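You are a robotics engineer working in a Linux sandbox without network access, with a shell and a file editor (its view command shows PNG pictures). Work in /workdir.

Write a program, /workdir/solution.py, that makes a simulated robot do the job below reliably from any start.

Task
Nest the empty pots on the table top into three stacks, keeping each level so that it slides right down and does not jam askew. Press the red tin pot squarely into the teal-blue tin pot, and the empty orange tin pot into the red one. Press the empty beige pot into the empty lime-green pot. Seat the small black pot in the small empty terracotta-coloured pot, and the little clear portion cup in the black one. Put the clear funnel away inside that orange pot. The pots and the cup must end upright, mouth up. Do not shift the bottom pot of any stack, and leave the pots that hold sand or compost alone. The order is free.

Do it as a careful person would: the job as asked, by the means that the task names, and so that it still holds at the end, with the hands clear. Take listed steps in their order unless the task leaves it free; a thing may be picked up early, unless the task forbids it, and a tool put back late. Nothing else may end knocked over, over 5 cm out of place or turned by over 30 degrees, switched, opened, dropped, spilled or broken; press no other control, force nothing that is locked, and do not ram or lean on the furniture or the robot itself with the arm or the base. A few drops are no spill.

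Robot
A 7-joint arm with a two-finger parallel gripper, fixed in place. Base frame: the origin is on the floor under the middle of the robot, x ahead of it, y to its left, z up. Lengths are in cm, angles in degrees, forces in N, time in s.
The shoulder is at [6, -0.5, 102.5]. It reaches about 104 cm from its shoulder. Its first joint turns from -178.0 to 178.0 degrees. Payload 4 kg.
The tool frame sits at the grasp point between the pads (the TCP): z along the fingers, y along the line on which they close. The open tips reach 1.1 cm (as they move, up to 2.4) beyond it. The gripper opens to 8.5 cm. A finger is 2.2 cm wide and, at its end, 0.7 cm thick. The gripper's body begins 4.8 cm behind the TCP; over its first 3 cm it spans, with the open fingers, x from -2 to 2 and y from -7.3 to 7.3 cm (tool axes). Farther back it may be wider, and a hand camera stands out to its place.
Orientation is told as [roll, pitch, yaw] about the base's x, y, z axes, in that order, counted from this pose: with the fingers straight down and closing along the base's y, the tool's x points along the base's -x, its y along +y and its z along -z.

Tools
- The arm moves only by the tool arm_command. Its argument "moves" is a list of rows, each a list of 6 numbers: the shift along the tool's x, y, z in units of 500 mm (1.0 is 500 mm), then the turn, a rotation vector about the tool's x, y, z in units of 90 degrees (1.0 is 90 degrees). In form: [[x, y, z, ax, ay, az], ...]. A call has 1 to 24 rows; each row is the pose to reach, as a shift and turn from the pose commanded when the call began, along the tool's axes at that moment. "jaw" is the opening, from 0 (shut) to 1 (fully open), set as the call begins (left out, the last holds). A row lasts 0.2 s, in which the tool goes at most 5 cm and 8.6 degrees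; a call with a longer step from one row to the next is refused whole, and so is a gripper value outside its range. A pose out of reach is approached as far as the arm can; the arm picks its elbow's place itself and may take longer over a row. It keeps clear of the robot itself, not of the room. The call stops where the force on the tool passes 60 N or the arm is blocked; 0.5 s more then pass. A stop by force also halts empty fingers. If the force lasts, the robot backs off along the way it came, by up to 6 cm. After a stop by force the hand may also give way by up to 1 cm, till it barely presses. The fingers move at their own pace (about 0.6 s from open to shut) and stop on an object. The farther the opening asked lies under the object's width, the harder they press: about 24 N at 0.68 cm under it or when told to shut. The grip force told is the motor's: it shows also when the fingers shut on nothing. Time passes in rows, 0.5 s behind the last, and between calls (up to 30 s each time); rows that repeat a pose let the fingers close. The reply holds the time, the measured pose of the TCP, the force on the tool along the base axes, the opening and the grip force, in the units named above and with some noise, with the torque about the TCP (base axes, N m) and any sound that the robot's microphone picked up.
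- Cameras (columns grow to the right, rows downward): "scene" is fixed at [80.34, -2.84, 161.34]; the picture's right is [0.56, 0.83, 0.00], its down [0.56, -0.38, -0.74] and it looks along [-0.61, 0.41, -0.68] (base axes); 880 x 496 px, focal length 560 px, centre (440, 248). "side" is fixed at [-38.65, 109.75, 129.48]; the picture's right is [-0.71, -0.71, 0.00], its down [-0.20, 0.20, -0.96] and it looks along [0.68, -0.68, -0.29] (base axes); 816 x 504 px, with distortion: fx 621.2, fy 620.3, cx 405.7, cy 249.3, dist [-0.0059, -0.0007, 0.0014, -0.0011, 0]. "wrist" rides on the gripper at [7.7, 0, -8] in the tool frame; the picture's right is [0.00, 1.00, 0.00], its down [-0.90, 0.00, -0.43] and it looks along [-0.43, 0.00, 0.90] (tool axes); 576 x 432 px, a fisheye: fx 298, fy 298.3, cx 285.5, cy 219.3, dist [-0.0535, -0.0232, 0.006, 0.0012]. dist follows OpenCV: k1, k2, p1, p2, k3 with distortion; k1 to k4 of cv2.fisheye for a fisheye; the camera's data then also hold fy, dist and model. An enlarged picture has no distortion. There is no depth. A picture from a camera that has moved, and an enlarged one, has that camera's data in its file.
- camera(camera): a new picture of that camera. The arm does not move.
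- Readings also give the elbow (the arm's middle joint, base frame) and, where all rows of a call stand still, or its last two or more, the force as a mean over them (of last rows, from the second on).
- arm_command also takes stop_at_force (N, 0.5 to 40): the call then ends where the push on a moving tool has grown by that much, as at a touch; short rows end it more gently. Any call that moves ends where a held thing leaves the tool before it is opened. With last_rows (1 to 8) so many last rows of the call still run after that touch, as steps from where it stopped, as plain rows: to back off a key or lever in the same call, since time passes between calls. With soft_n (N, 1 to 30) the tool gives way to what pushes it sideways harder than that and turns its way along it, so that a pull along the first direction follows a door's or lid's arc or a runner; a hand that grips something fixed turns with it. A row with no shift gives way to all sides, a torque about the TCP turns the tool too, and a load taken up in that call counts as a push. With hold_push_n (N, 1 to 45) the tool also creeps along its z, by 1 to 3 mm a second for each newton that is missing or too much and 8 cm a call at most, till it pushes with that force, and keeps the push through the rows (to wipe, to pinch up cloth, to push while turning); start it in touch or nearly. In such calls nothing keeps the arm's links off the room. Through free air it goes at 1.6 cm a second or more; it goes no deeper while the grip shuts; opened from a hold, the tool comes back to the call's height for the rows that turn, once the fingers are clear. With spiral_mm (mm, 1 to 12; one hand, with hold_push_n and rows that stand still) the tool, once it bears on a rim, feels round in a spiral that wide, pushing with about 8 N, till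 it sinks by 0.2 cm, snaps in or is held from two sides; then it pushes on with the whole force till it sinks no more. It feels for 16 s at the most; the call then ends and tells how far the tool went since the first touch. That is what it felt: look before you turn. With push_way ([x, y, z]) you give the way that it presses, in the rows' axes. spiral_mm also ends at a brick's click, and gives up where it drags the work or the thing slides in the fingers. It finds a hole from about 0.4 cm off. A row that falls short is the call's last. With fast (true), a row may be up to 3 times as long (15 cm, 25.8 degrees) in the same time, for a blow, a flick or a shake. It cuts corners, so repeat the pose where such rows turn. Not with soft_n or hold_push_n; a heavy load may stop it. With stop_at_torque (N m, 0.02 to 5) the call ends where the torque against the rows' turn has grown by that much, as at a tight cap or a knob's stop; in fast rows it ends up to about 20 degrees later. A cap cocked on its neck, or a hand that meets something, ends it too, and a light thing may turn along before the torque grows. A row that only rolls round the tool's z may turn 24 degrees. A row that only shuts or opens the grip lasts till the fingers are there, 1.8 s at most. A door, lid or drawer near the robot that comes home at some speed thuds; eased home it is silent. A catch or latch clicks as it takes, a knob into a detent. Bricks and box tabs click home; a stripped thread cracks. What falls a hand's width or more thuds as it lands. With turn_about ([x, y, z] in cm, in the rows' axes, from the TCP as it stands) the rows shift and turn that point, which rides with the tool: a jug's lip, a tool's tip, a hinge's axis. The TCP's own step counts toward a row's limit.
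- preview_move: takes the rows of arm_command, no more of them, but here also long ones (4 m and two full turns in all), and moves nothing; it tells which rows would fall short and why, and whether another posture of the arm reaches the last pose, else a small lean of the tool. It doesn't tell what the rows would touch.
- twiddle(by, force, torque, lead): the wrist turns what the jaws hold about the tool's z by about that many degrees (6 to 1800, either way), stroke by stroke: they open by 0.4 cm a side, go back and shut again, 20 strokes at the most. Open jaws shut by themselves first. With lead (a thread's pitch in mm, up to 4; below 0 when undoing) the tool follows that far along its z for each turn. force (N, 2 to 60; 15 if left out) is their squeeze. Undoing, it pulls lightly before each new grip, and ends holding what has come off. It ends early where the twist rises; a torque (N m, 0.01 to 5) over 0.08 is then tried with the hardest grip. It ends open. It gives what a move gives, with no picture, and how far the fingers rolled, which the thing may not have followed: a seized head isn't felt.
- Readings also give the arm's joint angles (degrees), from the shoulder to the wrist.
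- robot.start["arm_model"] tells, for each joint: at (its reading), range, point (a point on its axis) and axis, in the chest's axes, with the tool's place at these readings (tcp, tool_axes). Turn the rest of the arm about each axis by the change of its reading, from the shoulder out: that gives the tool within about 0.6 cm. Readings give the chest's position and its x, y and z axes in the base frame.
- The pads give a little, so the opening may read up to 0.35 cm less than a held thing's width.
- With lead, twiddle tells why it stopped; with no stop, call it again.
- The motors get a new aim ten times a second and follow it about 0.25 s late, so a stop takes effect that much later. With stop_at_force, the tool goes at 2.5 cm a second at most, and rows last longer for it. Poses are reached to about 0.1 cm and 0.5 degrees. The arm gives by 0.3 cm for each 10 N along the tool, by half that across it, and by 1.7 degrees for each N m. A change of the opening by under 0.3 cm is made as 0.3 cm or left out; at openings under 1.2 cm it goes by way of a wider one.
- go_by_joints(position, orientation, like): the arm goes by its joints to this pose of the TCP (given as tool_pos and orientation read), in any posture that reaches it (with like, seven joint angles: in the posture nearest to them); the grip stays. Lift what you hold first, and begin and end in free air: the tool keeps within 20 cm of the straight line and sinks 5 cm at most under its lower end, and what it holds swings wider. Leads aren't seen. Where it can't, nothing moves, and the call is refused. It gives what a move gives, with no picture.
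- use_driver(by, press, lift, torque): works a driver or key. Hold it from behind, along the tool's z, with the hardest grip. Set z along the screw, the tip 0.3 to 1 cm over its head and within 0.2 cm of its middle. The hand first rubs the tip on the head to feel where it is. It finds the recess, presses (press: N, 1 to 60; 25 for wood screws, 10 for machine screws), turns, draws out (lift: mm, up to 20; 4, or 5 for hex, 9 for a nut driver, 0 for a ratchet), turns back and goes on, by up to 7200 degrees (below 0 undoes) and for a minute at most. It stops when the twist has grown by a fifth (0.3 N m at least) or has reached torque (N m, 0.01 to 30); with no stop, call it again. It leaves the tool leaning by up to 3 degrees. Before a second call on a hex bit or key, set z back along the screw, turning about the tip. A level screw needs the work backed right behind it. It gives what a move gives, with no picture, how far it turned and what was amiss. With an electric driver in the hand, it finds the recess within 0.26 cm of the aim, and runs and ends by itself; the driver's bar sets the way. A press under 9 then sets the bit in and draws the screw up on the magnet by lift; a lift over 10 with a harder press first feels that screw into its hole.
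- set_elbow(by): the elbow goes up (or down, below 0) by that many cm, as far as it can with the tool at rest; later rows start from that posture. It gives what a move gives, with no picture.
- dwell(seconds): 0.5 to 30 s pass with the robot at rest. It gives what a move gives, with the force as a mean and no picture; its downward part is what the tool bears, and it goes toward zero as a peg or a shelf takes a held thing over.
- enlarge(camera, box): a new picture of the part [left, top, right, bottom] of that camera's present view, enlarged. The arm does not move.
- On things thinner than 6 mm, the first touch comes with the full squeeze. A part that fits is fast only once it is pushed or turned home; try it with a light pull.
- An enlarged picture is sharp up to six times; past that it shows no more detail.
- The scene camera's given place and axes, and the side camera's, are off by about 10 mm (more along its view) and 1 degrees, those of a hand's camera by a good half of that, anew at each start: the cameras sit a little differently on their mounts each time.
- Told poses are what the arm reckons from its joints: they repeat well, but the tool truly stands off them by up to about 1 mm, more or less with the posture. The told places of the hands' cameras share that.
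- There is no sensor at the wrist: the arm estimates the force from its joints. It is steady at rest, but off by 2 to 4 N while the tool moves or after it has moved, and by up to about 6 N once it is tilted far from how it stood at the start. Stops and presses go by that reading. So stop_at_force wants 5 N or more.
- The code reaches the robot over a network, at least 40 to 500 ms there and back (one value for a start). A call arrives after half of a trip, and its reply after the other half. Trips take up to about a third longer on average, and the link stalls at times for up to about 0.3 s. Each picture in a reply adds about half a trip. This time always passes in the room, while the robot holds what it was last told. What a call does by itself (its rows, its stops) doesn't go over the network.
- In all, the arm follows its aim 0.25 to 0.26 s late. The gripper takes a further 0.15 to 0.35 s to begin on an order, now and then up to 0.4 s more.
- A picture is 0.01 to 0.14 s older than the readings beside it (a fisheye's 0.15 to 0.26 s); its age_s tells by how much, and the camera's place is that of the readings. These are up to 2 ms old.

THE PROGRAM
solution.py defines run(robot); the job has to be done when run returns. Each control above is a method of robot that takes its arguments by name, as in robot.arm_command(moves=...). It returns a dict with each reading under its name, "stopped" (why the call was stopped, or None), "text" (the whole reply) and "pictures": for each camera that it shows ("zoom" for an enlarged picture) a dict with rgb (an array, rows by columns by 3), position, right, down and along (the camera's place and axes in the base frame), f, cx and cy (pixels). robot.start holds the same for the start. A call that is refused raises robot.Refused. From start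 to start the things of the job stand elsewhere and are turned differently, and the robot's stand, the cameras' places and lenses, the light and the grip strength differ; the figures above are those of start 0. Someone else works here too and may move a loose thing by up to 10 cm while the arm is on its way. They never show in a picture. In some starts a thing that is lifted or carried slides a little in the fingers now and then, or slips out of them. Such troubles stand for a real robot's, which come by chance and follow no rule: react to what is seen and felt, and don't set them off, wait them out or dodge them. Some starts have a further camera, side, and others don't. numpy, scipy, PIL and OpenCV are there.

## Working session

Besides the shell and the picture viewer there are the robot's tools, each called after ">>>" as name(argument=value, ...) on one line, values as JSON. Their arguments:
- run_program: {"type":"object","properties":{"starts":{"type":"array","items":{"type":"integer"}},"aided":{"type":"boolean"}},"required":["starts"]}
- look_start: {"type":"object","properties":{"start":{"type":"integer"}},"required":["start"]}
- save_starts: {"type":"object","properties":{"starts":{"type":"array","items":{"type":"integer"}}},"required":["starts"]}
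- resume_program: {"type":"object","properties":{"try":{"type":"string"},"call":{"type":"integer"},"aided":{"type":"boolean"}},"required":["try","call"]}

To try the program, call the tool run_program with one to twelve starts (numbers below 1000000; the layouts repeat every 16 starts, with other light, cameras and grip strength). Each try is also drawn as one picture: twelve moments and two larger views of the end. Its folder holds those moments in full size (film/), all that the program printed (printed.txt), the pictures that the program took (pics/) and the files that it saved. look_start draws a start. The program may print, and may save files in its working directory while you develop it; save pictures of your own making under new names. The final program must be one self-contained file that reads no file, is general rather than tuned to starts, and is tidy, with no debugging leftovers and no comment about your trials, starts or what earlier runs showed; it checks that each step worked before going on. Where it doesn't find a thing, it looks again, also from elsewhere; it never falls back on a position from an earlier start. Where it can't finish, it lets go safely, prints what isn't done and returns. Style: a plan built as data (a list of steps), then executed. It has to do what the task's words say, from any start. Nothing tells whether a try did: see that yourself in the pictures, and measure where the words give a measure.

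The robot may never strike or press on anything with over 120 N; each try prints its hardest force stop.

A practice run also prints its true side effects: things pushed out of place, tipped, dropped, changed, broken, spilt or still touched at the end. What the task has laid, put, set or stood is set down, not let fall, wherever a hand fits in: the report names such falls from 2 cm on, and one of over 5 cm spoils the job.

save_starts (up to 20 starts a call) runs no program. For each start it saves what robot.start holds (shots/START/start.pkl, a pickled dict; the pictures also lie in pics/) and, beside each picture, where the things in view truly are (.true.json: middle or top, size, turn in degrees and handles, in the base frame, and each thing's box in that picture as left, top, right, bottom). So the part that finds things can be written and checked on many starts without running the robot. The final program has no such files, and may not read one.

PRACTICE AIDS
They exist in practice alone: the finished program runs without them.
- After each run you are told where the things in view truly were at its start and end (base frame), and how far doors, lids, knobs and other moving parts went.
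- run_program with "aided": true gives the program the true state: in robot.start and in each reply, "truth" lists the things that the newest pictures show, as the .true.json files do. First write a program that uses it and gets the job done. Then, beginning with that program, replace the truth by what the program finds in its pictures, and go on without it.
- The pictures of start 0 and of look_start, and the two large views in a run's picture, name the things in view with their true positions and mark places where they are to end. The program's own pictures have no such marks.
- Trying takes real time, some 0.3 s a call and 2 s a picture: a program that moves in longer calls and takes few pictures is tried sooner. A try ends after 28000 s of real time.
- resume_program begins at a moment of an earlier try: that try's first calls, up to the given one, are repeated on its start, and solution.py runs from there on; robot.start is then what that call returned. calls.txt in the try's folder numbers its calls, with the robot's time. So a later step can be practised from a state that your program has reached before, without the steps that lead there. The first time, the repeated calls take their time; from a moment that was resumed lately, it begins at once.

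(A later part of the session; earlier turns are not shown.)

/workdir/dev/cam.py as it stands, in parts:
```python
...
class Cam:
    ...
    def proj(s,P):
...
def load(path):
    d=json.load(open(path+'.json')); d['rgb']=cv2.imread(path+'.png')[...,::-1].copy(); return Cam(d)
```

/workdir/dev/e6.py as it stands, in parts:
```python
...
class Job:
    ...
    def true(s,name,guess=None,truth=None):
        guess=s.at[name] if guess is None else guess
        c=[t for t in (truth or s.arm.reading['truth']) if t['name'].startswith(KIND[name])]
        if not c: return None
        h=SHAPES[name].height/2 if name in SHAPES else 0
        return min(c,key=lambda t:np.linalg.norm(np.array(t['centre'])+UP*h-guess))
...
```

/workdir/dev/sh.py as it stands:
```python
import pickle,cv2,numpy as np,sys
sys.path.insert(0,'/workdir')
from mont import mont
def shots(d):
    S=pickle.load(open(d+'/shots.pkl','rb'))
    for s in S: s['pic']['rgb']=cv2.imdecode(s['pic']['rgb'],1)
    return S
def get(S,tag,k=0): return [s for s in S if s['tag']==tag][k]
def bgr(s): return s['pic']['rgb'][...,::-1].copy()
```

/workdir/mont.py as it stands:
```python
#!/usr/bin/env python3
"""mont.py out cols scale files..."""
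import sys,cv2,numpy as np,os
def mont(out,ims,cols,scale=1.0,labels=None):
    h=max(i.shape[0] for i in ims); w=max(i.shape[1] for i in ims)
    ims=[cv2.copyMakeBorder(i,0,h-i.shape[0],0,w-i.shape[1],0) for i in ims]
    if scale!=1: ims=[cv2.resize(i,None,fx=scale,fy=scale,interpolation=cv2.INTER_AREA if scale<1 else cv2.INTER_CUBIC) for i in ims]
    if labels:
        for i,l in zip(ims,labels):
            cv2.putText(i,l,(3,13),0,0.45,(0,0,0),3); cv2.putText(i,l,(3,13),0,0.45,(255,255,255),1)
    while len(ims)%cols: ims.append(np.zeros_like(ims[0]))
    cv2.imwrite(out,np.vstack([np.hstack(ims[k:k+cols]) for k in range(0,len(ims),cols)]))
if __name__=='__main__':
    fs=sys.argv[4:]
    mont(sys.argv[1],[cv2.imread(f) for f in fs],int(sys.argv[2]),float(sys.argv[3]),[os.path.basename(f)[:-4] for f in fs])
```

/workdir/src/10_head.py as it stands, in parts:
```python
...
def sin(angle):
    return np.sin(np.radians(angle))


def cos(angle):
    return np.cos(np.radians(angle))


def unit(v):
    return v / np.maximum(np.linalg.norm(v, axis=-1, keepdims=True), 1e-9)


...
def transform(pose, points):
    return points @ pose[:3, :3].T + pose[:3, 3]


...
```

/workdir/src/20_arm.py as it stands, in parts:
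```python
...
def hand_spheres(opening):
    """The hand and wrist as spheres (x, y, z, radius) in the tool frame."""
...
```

View /workdir/v/a.png

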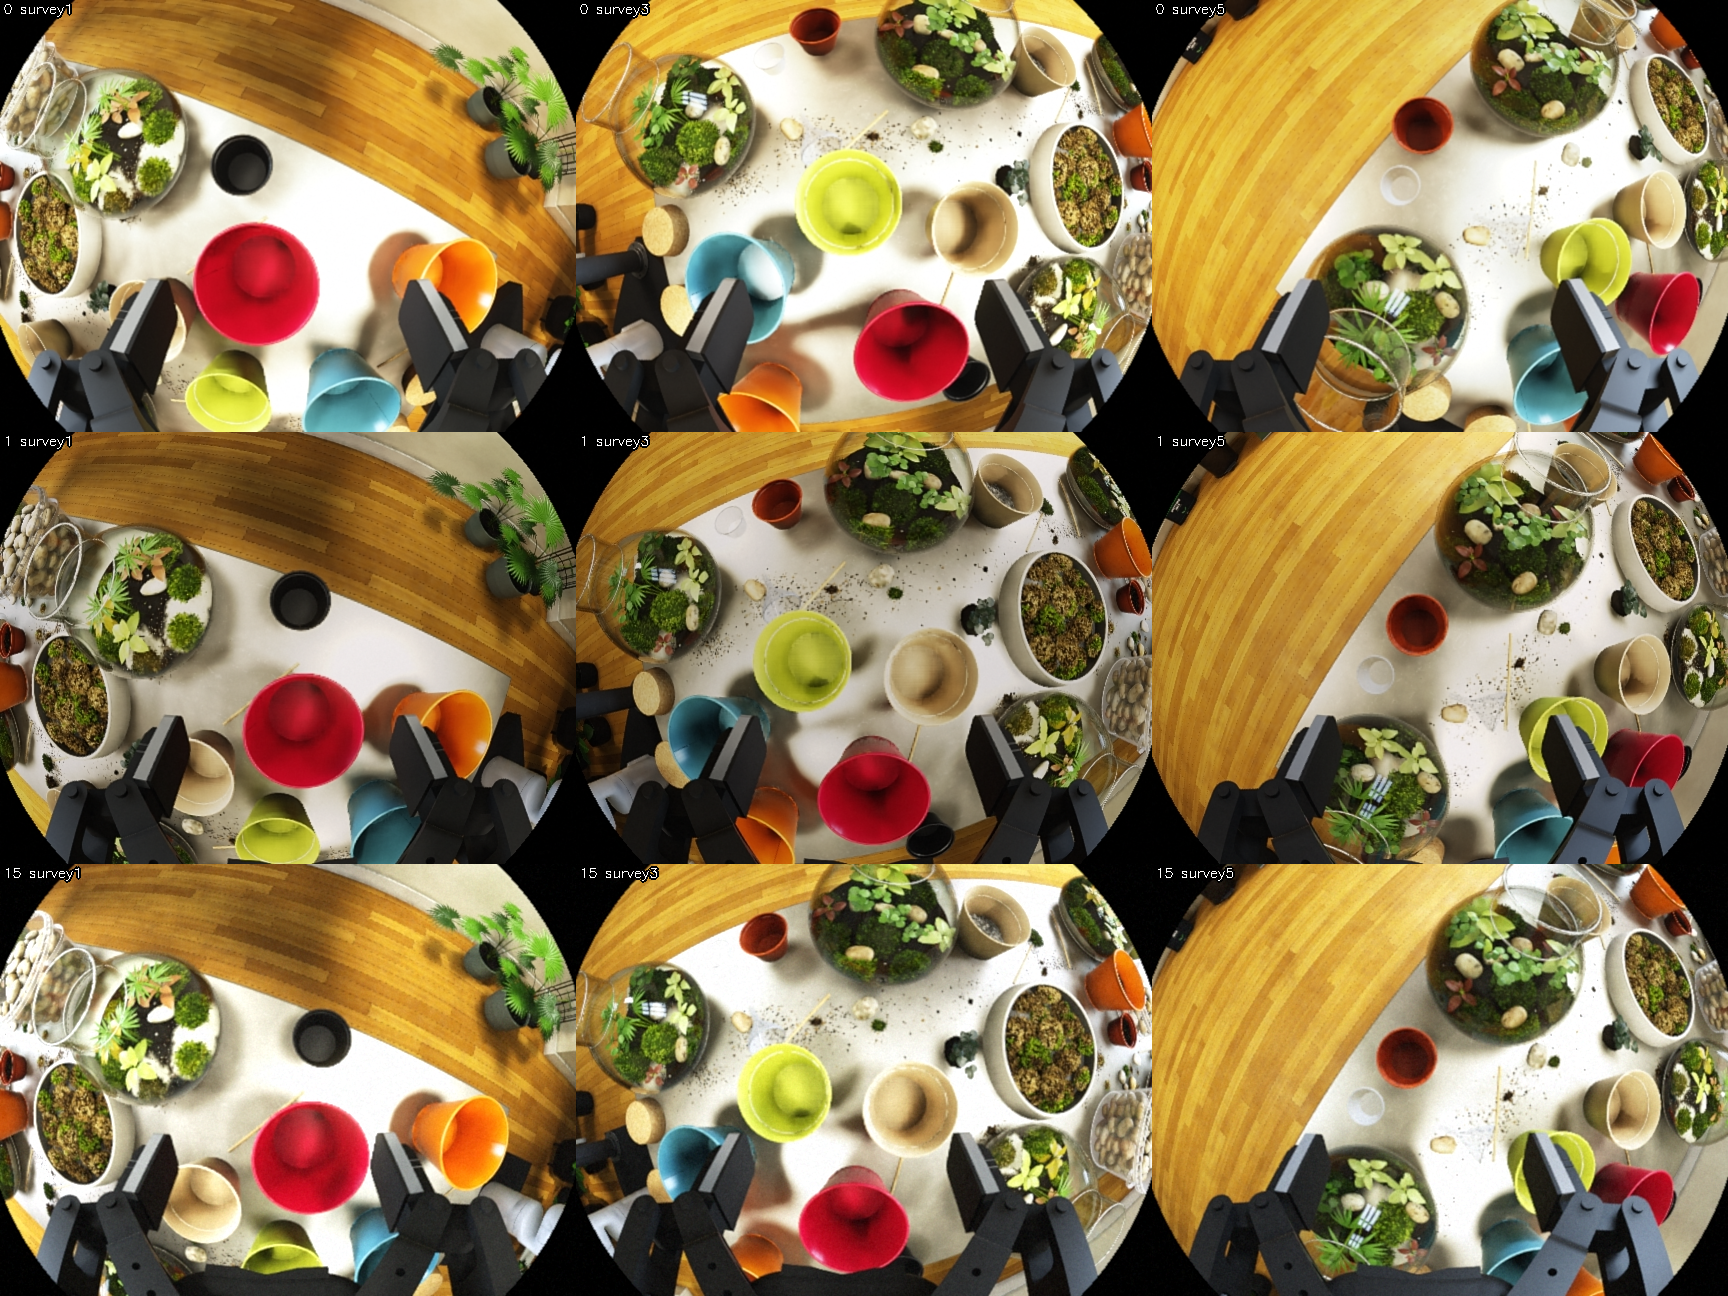

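```bash
cd /workdir; for k in 0 1 6 15; do echo == $k; awk '/== nest black/{exit} /== nest|  dn|press|open|left|choice/' runs/006_start$k/log.txt | cut -c1-190; done | head -70; ls runs/00[2-5]*; python - <<'E'
import sys; sys.path.insert(0,'dev')
from sh import *
S=shots('runs/006_start1')
print(get(S,'left_beige')['truth'][:3])
E
```

```text
== 0
== nest red teal
  choice [11.46, 300.0, 300.0, 1.0, 0.0, 5.73, 5.73] 1571 0.25
  dn1    t=81.8 z=101.67 F=[2.1, 0.0, 0.5] w=0.32/19.3 red [26.2, 40.2, 95.5] y-22.0 t0 [88.7, 102.3] teal [26.2, 40.3, 91.6] y135.0 t0 [85.0, 98.2]
  press  t=84.6 z=101.48 F=[3.2, -4.2, 15.7] w=0.32/20.1 red [26.3, 40.2, 95.4] y-22.0 t1 [88.6, 102.2] teal [26.2, 40.3, 91.6] y135.0 t0 [85.0, 98.2]
  open   t=87.4 z=101.49 F=[1.8, -0.4, 1.4] w=1.6/0.0 red [26.3, 40.2, 95.4] y-22.0 t0 [88.6, 102.2] teal [26.2, 40.3, 91.6] y135.0 t0 [85.0, 98.2]
  left   t=91.8 z=107.46 F=[2.1, 0.1, -0.8] w=1.6/0.0 red [26.3, 40.2, 95.4] y-22.0 t0 [88.6, 102.2] teal [26.2, 40.3, 91.6] y135.0 t0 [85.0, 98.2]
== nest orange red
  choice [11.46, 345.0, 345.0, 1.0, 0.0, 5.73, 5.73] 2052 0.25
  dn1    t=127.5 z=104.89 F=[1.4, 0.8, -0.7] w=0.4/20.1 orange [26.2, 40.2, 98.2] y47.0 t1 [91.5, 104.9] red [26.2, 40.2, 95.4] y-22.0 t0 [88.7, 102.2]
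  press  t=130.3 z=104.63 F=[3.2, 0.5, 16.1] w=0.4/20.6 orange [26.3, 40.2, 98.1] y47.0 t1 [91.4, 104.9] red [26.3, 40.2, 95.4] y-22.0 t1 [88.6, 102.1]
  open   t=133.1 z=104.65 F=[0.7, 0.4, -2.0] w=1.6/0.2 orange [26.3, 40.2, 98.1] y47.0 t1 [91.4, 104.8] red [26.3, 40.2, 95.4] y-22.0 t0 [88.6, 102.1]
  left   t=137.2 z=109.99 F=[3.3, -2.1, -1.3] w=1.6/0.1 orange [26.3, 40.2, 98.1] y47.0 t1 [91.4, 104.8] red [26.3, 40.2, 95.4] y-22.0 t0 [88.6, 102.1]
== nest beige lime
  choice [10.64, 255.0, 210.0, -1.0, -12.0, 5.73, 5.73] 227 0.34
  dn1    t=173.9 z=99.35 F=[1.1, 0.3, 0.6] w=0.4/20.3 beige [31.8, 56.0, 93.3] y91.0 t1 [87.9, 98.6] lime [31.8, 56.0, 90.5] y135.0 t0 [85.0, 96.1]
  press  t=176.6 z=99.16 F=[-0.8, -1.6, 16.8] w=0.4/20.8 beige [31.9, 56.0, 93.2] y91.0 t1 [87.8, 98.6] lime [31.9, 56.0, 90.5] y135.0 t0 [85.0, 96.0]
  open   t=179.6 z=99.17 F=[0.8, 0.4, -1.3] w=1.6/0.1 beige [31.9, 56.0, 93.2] y91.0 t1 [87.8, 98.6] lime [31.8, 56.0, 90.5] y135.0 t0 [85.0, 96.0]
  left   t=183.8 z=103.83 F=[1.4, -1.8, 0.0] w=1.6/0.0 beige [31.9, 56.0, 93.2] y91.0 t1 [87.8, 98.6] lime [31.8, 56.0, 90.5] y135.0 t0 [85.0, 96.0]
== 1
== nest red teal
  choice [11.46, 270.0, 270.0, 1.0, 0.0, 5.73, 5.73] 2115 0.22
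  dn1    t=69.0 z=101.64 F=[-1.3, -3.6, 2.7] w=0.29/37.0 red [26.2, 33.3, 95.5] y-26.0 t0 [88.8, 102.2] teal [26.2, 33.3, 91.6] y135.0 t0 [85.0, 98.3]
  press  t=71.5 z=101.48 F=[-2.4, -7.1, 15.9] w=0.29/36.7 red [26.2, 33.3, 95.4] y-26.0 t0 [88.7, 102.1] teal [26.2, 33.3, 91.6] y135.0 t0 [85.0, 98.2]
  open   t=73.8 z=101.5 F=[-2.5, -4.0, 2.2] w=1.6/0.1 red [26.2, 33.3, 95.4] y-26.0 t0 [88.7, 102.2] teal [26.2, 33.3, 91.6] y135.0 t0 [85.0, 98.2]
  left   t=77.4 z=107.53 F=[-2.9, -4.0, 1.6] w=1.6/0.0 red [26.2, 33.3, 95.4] y-26.0 t0 [88.7, 102.2] teal [26.2, 33.3, 91.6] y135.0 t0 [85.0, 98.2]
== nest orange red
  choice [11.46, 345.0, 345.0, 1.0, 0.0, 5.73, 5.73] 2211 0.22
  dn1    t=109.2 z=104.56 F=[-2.8, -2.9, 0.9] w=0.29/37.1 orange [26.2, 33.3, 97.9] y-130.0 t0 [91.2, 104.6] red [26.2, 33.3, 95.4] y-26.0 t0 [88.7, 102.2]
  press  t=111.8 z=104.46 F=[-2.7, -4.9, 16.7] w=0.29/37.1 orange [26.2, 33.3, 97.8] y-130.0 t0 [91.1, 104.4] red [26.2, 33.3, 95.4] y-26.0 t0 [88.7, 102.1]
  open   t=114.5 z=104.51 F=[-2.4, -1.8, 2.0] w=1.6/0.1 orange [26.2, 33.3, 97.8] y-131.0 t0 [91.1, 104.4] red [26.2, 33.3, 95.4] y-26.0 t0 [88.7, 102.1]
  left   t=118.0 z=109.78 F=[-2.5, -1.8, 0.6] w=1.6/0.1 orange [26.2, 33.3, 97.8] y-131.0 t0 [91.1, 104.4] red [26.2, 33.3, 95.4] y-26.0 t0 [88.7, 102.1]
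== nest beige lime
  choice [11.27, 285.0, 315.0, 1.0, 0.0, 5.73, 5.69] 636 0.19
  dn1    t=147.3 z=98.98 F=[-1.0, -2.5, 1.9] w=0.52/39.9 beige [31.8, 48.8, 93.0] y165.0 t1 [87.6, 98.4] lime [31.8, 48.8, 90.5] y135.0 t0 [85.0, 96.1]
  press  t=149.8 z=98.81 F=[-3.1, -8.4, 17.7] w=0.52/39.7 beige [31.8, 48.9, 92.9] y165.0 t0 [87.6, 98.3] lime [31.8, 48.9, 90.5] y135.0 t0 [85.0, 96.0]
  open   t=151.9 z=98.8 F=[-2.0, -4.4, 0.8] w=1.6/0.0 beige [31.8, 48.9, 92.9] y165.0 t0 [87.6, 98.3] lime [31.8, 48.9, 90.5] y136.0 t0 [85.0, 96.0]
  left   t=155.5 z=103.61 F=[-3.1, -3.0, 1.8] w=1.6/0.0 beige [31.8, 48.9, 92.9] y165.0 t0 [87.6, 98.3] lime [31.8, 48.9, 90.5] y136.0 t0 [85.0, 96.0]
== 6
== nest red teal
  choice [11.46, 330.0, 330.0, 1.0, 0.0, 5.73, 5.73] 2112 0.19
  dn1    t=70.4 z=101.69 F=[-1.5, 0.0, 1.4] w=0.44/19.4 red [29.7, 29.6, 95.5] y-21.0 t0 [88.8, 102.3] teal [29.7, 29.6, 91.6] y135.0 t0 [85.0, 98.2]
  press  t=73.0 z=101.26 F=[0.1, -2.1, 13.4] w=0.39/20.0 red [29.8, 29.6, 95.4] y-20.0 t1 [88.6, 102.2] teal [29.7, 29.6, 91.6] y135.0 t0 [85.0, 98.2]
  open   t=75.7 z=101.29 F=[-1.3, 0.2, 0.7] w=1.61/0.2 red [29.8, 29.6, 95.4] y-20.0 t1 [88.7, 102.2] teal [29.7, 29.6, 91.6] y135.0 t0 [85.0, 98.2]
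  left   t=79.7 z=107.27 F=[-0.9, 0.9, -1.1] w=1.61/0.0 red [29.8, 29.6, 95.4] y-20.0 t1 [88.7, 102.2] teal [29.7, 29.6, 91.6] y135.0 t0 [85.0, 98.2]
== nest orange red
  choice [11.46, 345.0, 345.0, 1.0, 0.0, 5.73, 5.73] 2621 0.18
  dn1    t=110.5 z=105.46 F=[0.0, 0.1, 0.0] w=0.29/18.6 orange [29.7, 29.6, 98.2] y49.0 t0 [91.5, 104.9] red [29.7, 29.6, 95.4] y-20.0 t0 [88.7, 102.2]
  press  t=113.1 z=104.84 F=[2.3, -1.9, 14.4] w=0.31/18.8 orange [29.8, 29.6, 98.1] y49.0 t1 [91.3, 104.9] red [29.7, 29.6, 95.4] y-20.0 t1 [88.6, 102.2]
  open   t=116.2 z=104.87 F=[-0.2, -0.6, -0.9] w=1.61/0.1 orange [29.7, 29.6, 98.1] y49.0 t1 [91.4, 104.9] red [29.7, 29.6, 95.4] y-20.0 t1 [88.6, 102.2]
  left   t=120.0 z=110.17 F=[-0.7, 0.3, -0.1] w=1.61/0.1 orange [29.7, 29.6, 98.1] y49.0 t1 [91.4, 104.9] red [29.7, 29.6, 95.4] y-20.0 t1 [88.6, 102.2]
== nest beige lime
  choice [11.24, 285.0, 315.0, 1.0, 0.0, 5.73, 5.66] 694 0.19
  dn1    t=152.2 z=98.98 F=[-0.6, 0.9, 0.5] w=0.47/20.7 beige [35.5, 45.3, 93.0] y167.0 t0 [87.6, 98.4] lime [35.4, 45.3, 90.5] y136.0 t0 [85.0, 96.1]
  press  t=154.8 z=98.85 F=[-0.3, -2.6, 16.5] w=0.52/20.9 beige [35.4, 45.3, 93.0] y167.0 t1 [87.6, 98.3] lime [35.4, 45.3, 90.5] y137.0 t0 [85.0, 96.1]
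  open   t=157.3 z=98.88 F=[-1.3, 0.6, -0.2] w=1.61/0.1 beige [35.4, 45.3, 93.0] y167.0 t0 [87.6, 98.3] lime [35.4, 45.3, 90.5] y137.0 t0 [85.0, 96.0]
  left   t=161.1 z=103.58 F=[-0.1, 0.0, -1.9] w=1.61/0.1 beige [35.4, 45.3, 93.0] y167.0 t0 [87.6, 98.3] lime [35.4, 45.3, 90.5] y137.0 t0 [85.0, 96.0]
== 15
== nest red teal
  choice [11.46, 300.0, 300.0, 1.0, 0.0, 5.73, 5.73] 2399 0.2
  dn1    t=76.3 z=102.3 F=[0.2, -0.6, -0.3] w=0.29/34.6 red [42.0, 10.0, 95.6] y-73.0 t1 [88.8, 102.4] teal [42.0, 9.9, 91.7] y90.0 t1 [85.0, 98.4]
  press  t=79.2 z=102.07 F=[-2.2, -4.0, 17.2] w=0.29/35.2 red [42.1, 9.9, 95.5] y-72.0 t1 [88.7, 102.2] teal [42.0, 9.9, 91.6] y89.0 t0 [85.0, 98.3]
  open   t=82.5 z=102.09 F=[-0.1, -0.5, -0.9] w=1.59/0.1 red [42.0, 9.9, 95.4] y-72.0 t0 [88.7, 102.1] teal [42.0, 9.9, 91.6] y89.0 t0 [85.0, 98.2]
  left   t=87.1 z=107.97 F=[0.1, -0.6, -1.4] w=1.59/0.1 red [42.0, 9.9, 95.4] y-72.0 t0 [88.7, 102.1] teal [42.0, 9.9, 91.6] y89.0 t0 [85.0, 98.2]
== nest orange red
  choice [11.46, 345.0, 345.0, 1.0, 0.0, 5.73, 5.73] 2686 0.37
  dn1    t=123.0 z=105.34 F=[-1.4, -0.1, 0.1] w=0.29/34.6 orange [42.0, 9.9, 98.1] y101.0 t0 [91.4, 104.8] red [42.0, 9.9, 95.5] y-72.0 t0 [88.7, 102.2]
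  press  t=125.8 z=105.22 F=[0.1, -0.9, 17.7] w=0.32/34.9 orange [42.0, 9.9, 98.1] y101.0 t1 [91.4, 104.7] red [42.1, 9.9, 95.4] y-72.0 t0 [88.7, 102.1]
  open   t=129.2 z=105.25 F=[-1.0, 0.2, -0.4] w=1.59/0.0 orange [42.0, 9.9, 98.1] y101.0 t0 [91.4, 104.7] red [42.0, 9.9, 95.4] y-72.0 t0 [88.7, 102.1]
  left   t=133.5 z=110.51 F=[1.2, 0.5, -1.6] w=1.59/0.1 orange [42.0, 9.9, 98.1] y101.0 t0 [91.4, 104.7] red [42.0, 9.9, 95.4] y-72.0 t0 [88.7, 102.1]
runs/002_start0:
calls.txt
film
film.png
pics
printed.txt
solution.py

runs/003_start0:
calls.txt
film
film.png
pics
printed.txt
solution.py

runs/004_start0:
calls.txt
film
film.png
log.txt
pics
printed.txt
solution.py

runs/005_start0:
calls.txt
film
film.png
log.txt
pics
printed.txt
shots.pkl
solution.py
[{'name': 'tin plant pot', 'centre': [26.2, 33.3, 95.4], 'size': [13.0, 12.7, 13.4], 'yaw': -26.0, 'tilt': 0, 'foot_top_z': [88.7, 102.1]}, {'name': 'tin plant pot', 'centre': [26.2, 33.3, 91.6], 'size': [12.9, 12.6, 13.2], 'yaw': 135.0, 'tilt': 0, 'foot_top_z': [85.0, 98.2]}, {'name': 'tin plant pot', 'centre': [26.2, 33.3, 97.8], 'size': [12.9, 12.6, 13.2], 'yaw': -131.0, 'tilt': 0, 'foot_top_z': [91.1, 104.4]}]
```

```bash
cd /workdir; cat > dev/data.py <<'E'
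import pickle,cv2,numpy as np,sys,glob,json
sys.path.insert(0,'/workdir'); sys.path.insert(0,'/workdir/dev')
from sh import *
def start_truth(k):
    T={}
    for f in glob.glob(f'/workdir/shots/{k}/pics/*.true.json'):
        d=json.load(open(f)); d=d if isinstance(d,list) else d.get('things',d)
        for t in d: T[(t['name'],tuple(t['centre']))]=t
    return list(T.values())
def layout(k):
    """true mouth centres at the start"""
    T=start_truth(k%16); by=lambda h:[np.array(t['centre'])+[0,0,h/2] for t in T if t['size'][2]==h and ('pot' in t['name'] or 'cup' in t['name'])]
    lime=by(11.0)[0]; red=by(13.4)[0]; tins=sorted(by(13.2),key=lambda c:np.linalg.norm(c-lime)); small=sorted(by(6.2),key=lambda c:np.linalg.norm(c-red))
    d=dict(teal=tins[0],orange=tins[1],red=red,lime=lime,beige=by(10.6)[0],black=small[0],terracotta=small[1],cup=by(4.2)[0])
    d['funnel']=np.array([t['centre'] for t in T if t['name']=='funnel'][0])
    return d
E
python - <<'E'
import sys; sys.path.insert(0,'dev')
from data import *; from cam import Cam
R=dict(teal=6.3,orange=6.3,red=6.3,lime=5.8,beige=5.7,black=3.9,terracotta=3.9,cup=2.6)
out={n:[] for n in R}
def add(c,L,tag):
    hsv=cv2.cvtColor(c.rgb.astype(np.float32)/255,cv2.COLOR_RGB2HSV)
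    for n,r in R.items():
        rng=np.random.default_rng(0); a=rng.uniform(0,6.28,300); q=np.sqrt(rng.uniform(0,1,300))*r*.7
        uv=c.proj(L[n]+np.stack([q*np.cos(a),q*np.sin(a),0*a],1)).round().astype(int)
        H,W=hsv.shape[:2]
        if (uv<20).any() or (uv[:,0]>W-40).any() or (uv[:,1]>(260 if c.model=='fisheye' else H-5)).any(): continue
        p=hsv[uv[:,1],uv[:,0]].copy(); p[:,0]=(p[:,0]+60)%360-60
        out[n].append((tag,np.percentile(p,[10,50,90],axis=0)))
for k in (0,1,6,15):
    for s in shots(f'runs/006_start{k}'):
        if s['tag'].startswith('survey'): add(Cam(s['pic']),layout(k),'w')
for k in range(16):
    st=pickle.load(open(f'shots/{k}/start.pkl','rb')); add(Cam(st['pictures']['scene']),layout(k),'s')
np.set_printoptions(precision=2,suppress=True,linewidth=200)
for n in R:
    for tag in 'ws':
        a=np.array([p for t,p in out[n] if t==tag])
        if len(a): print(n,tag,len(a),'H',a[:,0,0].min().round(),a[:,1,0].min().round(),a[:,1,0].max().round(),a[:,2,0].max().round(),' S',np.array([a[:,0,1].min(),a[:,1,1].min(),a[:,1,1].max(),a[:,2,1].max()]),' V',np.array([a[:,0,2].min(),a[:,1,2].min(),a[:,1,2].max(),a[:,2,2].max()]))
print(st['pictures'].keys(), {k:v for k,v in st['pictures']['scene'].items() if k!='rgb'})
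E
```

```text
teal s 16 H 177.0 179.0 190.0 193.0  S [0.38 0.44 0.57 0.62]  V [0.12 0.26 0.64 0.78]
orange w 3 H 17.0 25.0 30.0 37.0  S [0.77 0.96 0.98 0.99]  V [0.73 0.79 1.   1.  ]
orange s 16 H 9.0 17.0 30.0 36.0  S [0.91 0.96 0.98 0.99]  V [0.53 0.67 1.   1.  ]
red w 8 H -6.0 -5.0 -4.0 -2.0  S [0.82 0.9  0.95 0.96]  V [0.35 0.47 0.66 0.73]
red s 16 H -8.0 -6.0 -4.0 -2.0  S [0.74 0.92 0.95 0.97]  V [0.22 0.46 0.79 0.9 ]
lime w 5 H 56.0 57.0 63.0 64.0  S [0.59 0.72 0.8  0.85]  V [0.55 0.66 0.85 0.94]
lime s 16 H 54.0 57.0 66.0 70.0  S [0.39 0.71 0.81 0.88]  V [0.27 0.47 0.94 1.  ]
beige w 5 H 35.0 39.0 46.0 49.0  S [0.25 0.36 0.47 0.58]  V [0.61 0.76 0.86 0.91]
beige s 16 H 35.0 39.0 51.0 58.0  S [0.12 0.3  0.47 0.57]  V [0.11 0.6  1.   1.  ]
black w 12 H -6.0 30.0 60.0 150.0  S [0.05 0.11 0.38 0.66]  V [0.03 0.04 0.21 0.38]
black s 16 H -15.0 0.0 120.0 210.0  S [0.   0.08 0.53 0.96]  V [0.02 0.03 0.29 0.58]
terracotta w 13 H 6.0 7.0 10.0 23.0  S [0.72 0.78 0.91 0.95]  V [0.12 0.21 0.33 0.47]
terracotta s 16 H 5.0 8.0 15.0 42.0  S [0.3  0.75 0.91 1.  ]  V [0.14 0.18 0.52 0.76]
cup w 12 H 0.0 0.0 57.0 210.0  S [0.   0.   0.31 0.37]  V [0.53 0.62 1.   1.  ]
cup s 16 H -40.0 17.0 206.0 213.0  S [0.01 0.01 0.34 0.61]  V [0.26 0.55 1.   1.  ]
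dict_keys(['scene', 'wrist', 'side']) {'position': array([ -3.84,  73.51, 204.63]), 'right': array([-0.82, -0.57,  0.  ]), 'down': array([-0.45,  0.65, -0.62]), 'along': array([ 0.35, -0.51, -0.79]), 'f': 681.4, 'cx': 440.0, 'cy': 248.0, 'age_s': 0.087}
```

```bash
cd /workdir; python - <<'E'
import sys; sys.path.insert(0,'dev')
from data import *; from cam import Cam
exec(open('src/10_head.py').read()); exec(open('src/20_arm.py').read())
ims=[]
for run,tag in (('006_start1','survey3'),('006_start1','hover_red'),('006_start15','over_orange'),('007_start0','shut_funnel'),('009_start0','held_cup'),('006_start6','over_black')):
    s=get(shots('runs/'+run),tag); c=Cam(s['pic']); im=bgr(s); im=(255*(im/255.)**.6).astype(np.uint8)
    sp=hand_spheres(s['opening']); P=transform(s['pose'],sp[:,:3]); q=(P-c.p)@c.R
    for p,r,qq in zip(P,sp[:,3],q):
        d=np.linalg.norm(qq)
        if qq[2]>1 and d>r*1.2:
            v=unit(p-c.p); a=unit(np.cross(v,[1,.3,.2])); b=np.cross(v,a); t=np.linspace(0,6.28,24)[:,None]
            cv2.polylines(im,[c.proj(p+r*(a*np.cos(t)+b*np.sin(t))).astype(np.int32)],True,(255,255,0),1)
    ims.append(im)
    g=s['pic']['rgb'].max(2); yy,xx=np.nonzero(g[:120]>40); print(np.hypot(xx-c.c[0],yy-c.c[1]).max(),c.c,c.f)
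mont('v/a.png',ims,3,1)
E
```

```text
305.08611898937653 [285.5 219.3] [298.  298.3]
305.0185895974211 [285.5 219.3] [298.  298.3]
305.6303977028463 [285.5 219.3] [298.  298.3]
305.0362929226619 [285.5 219.3] [298.  298.3]
305.6303977028463 [285.5 219.3] [298.  298.3]
305.62189057722946 [285.5 219.3] [298.  298.3]
```

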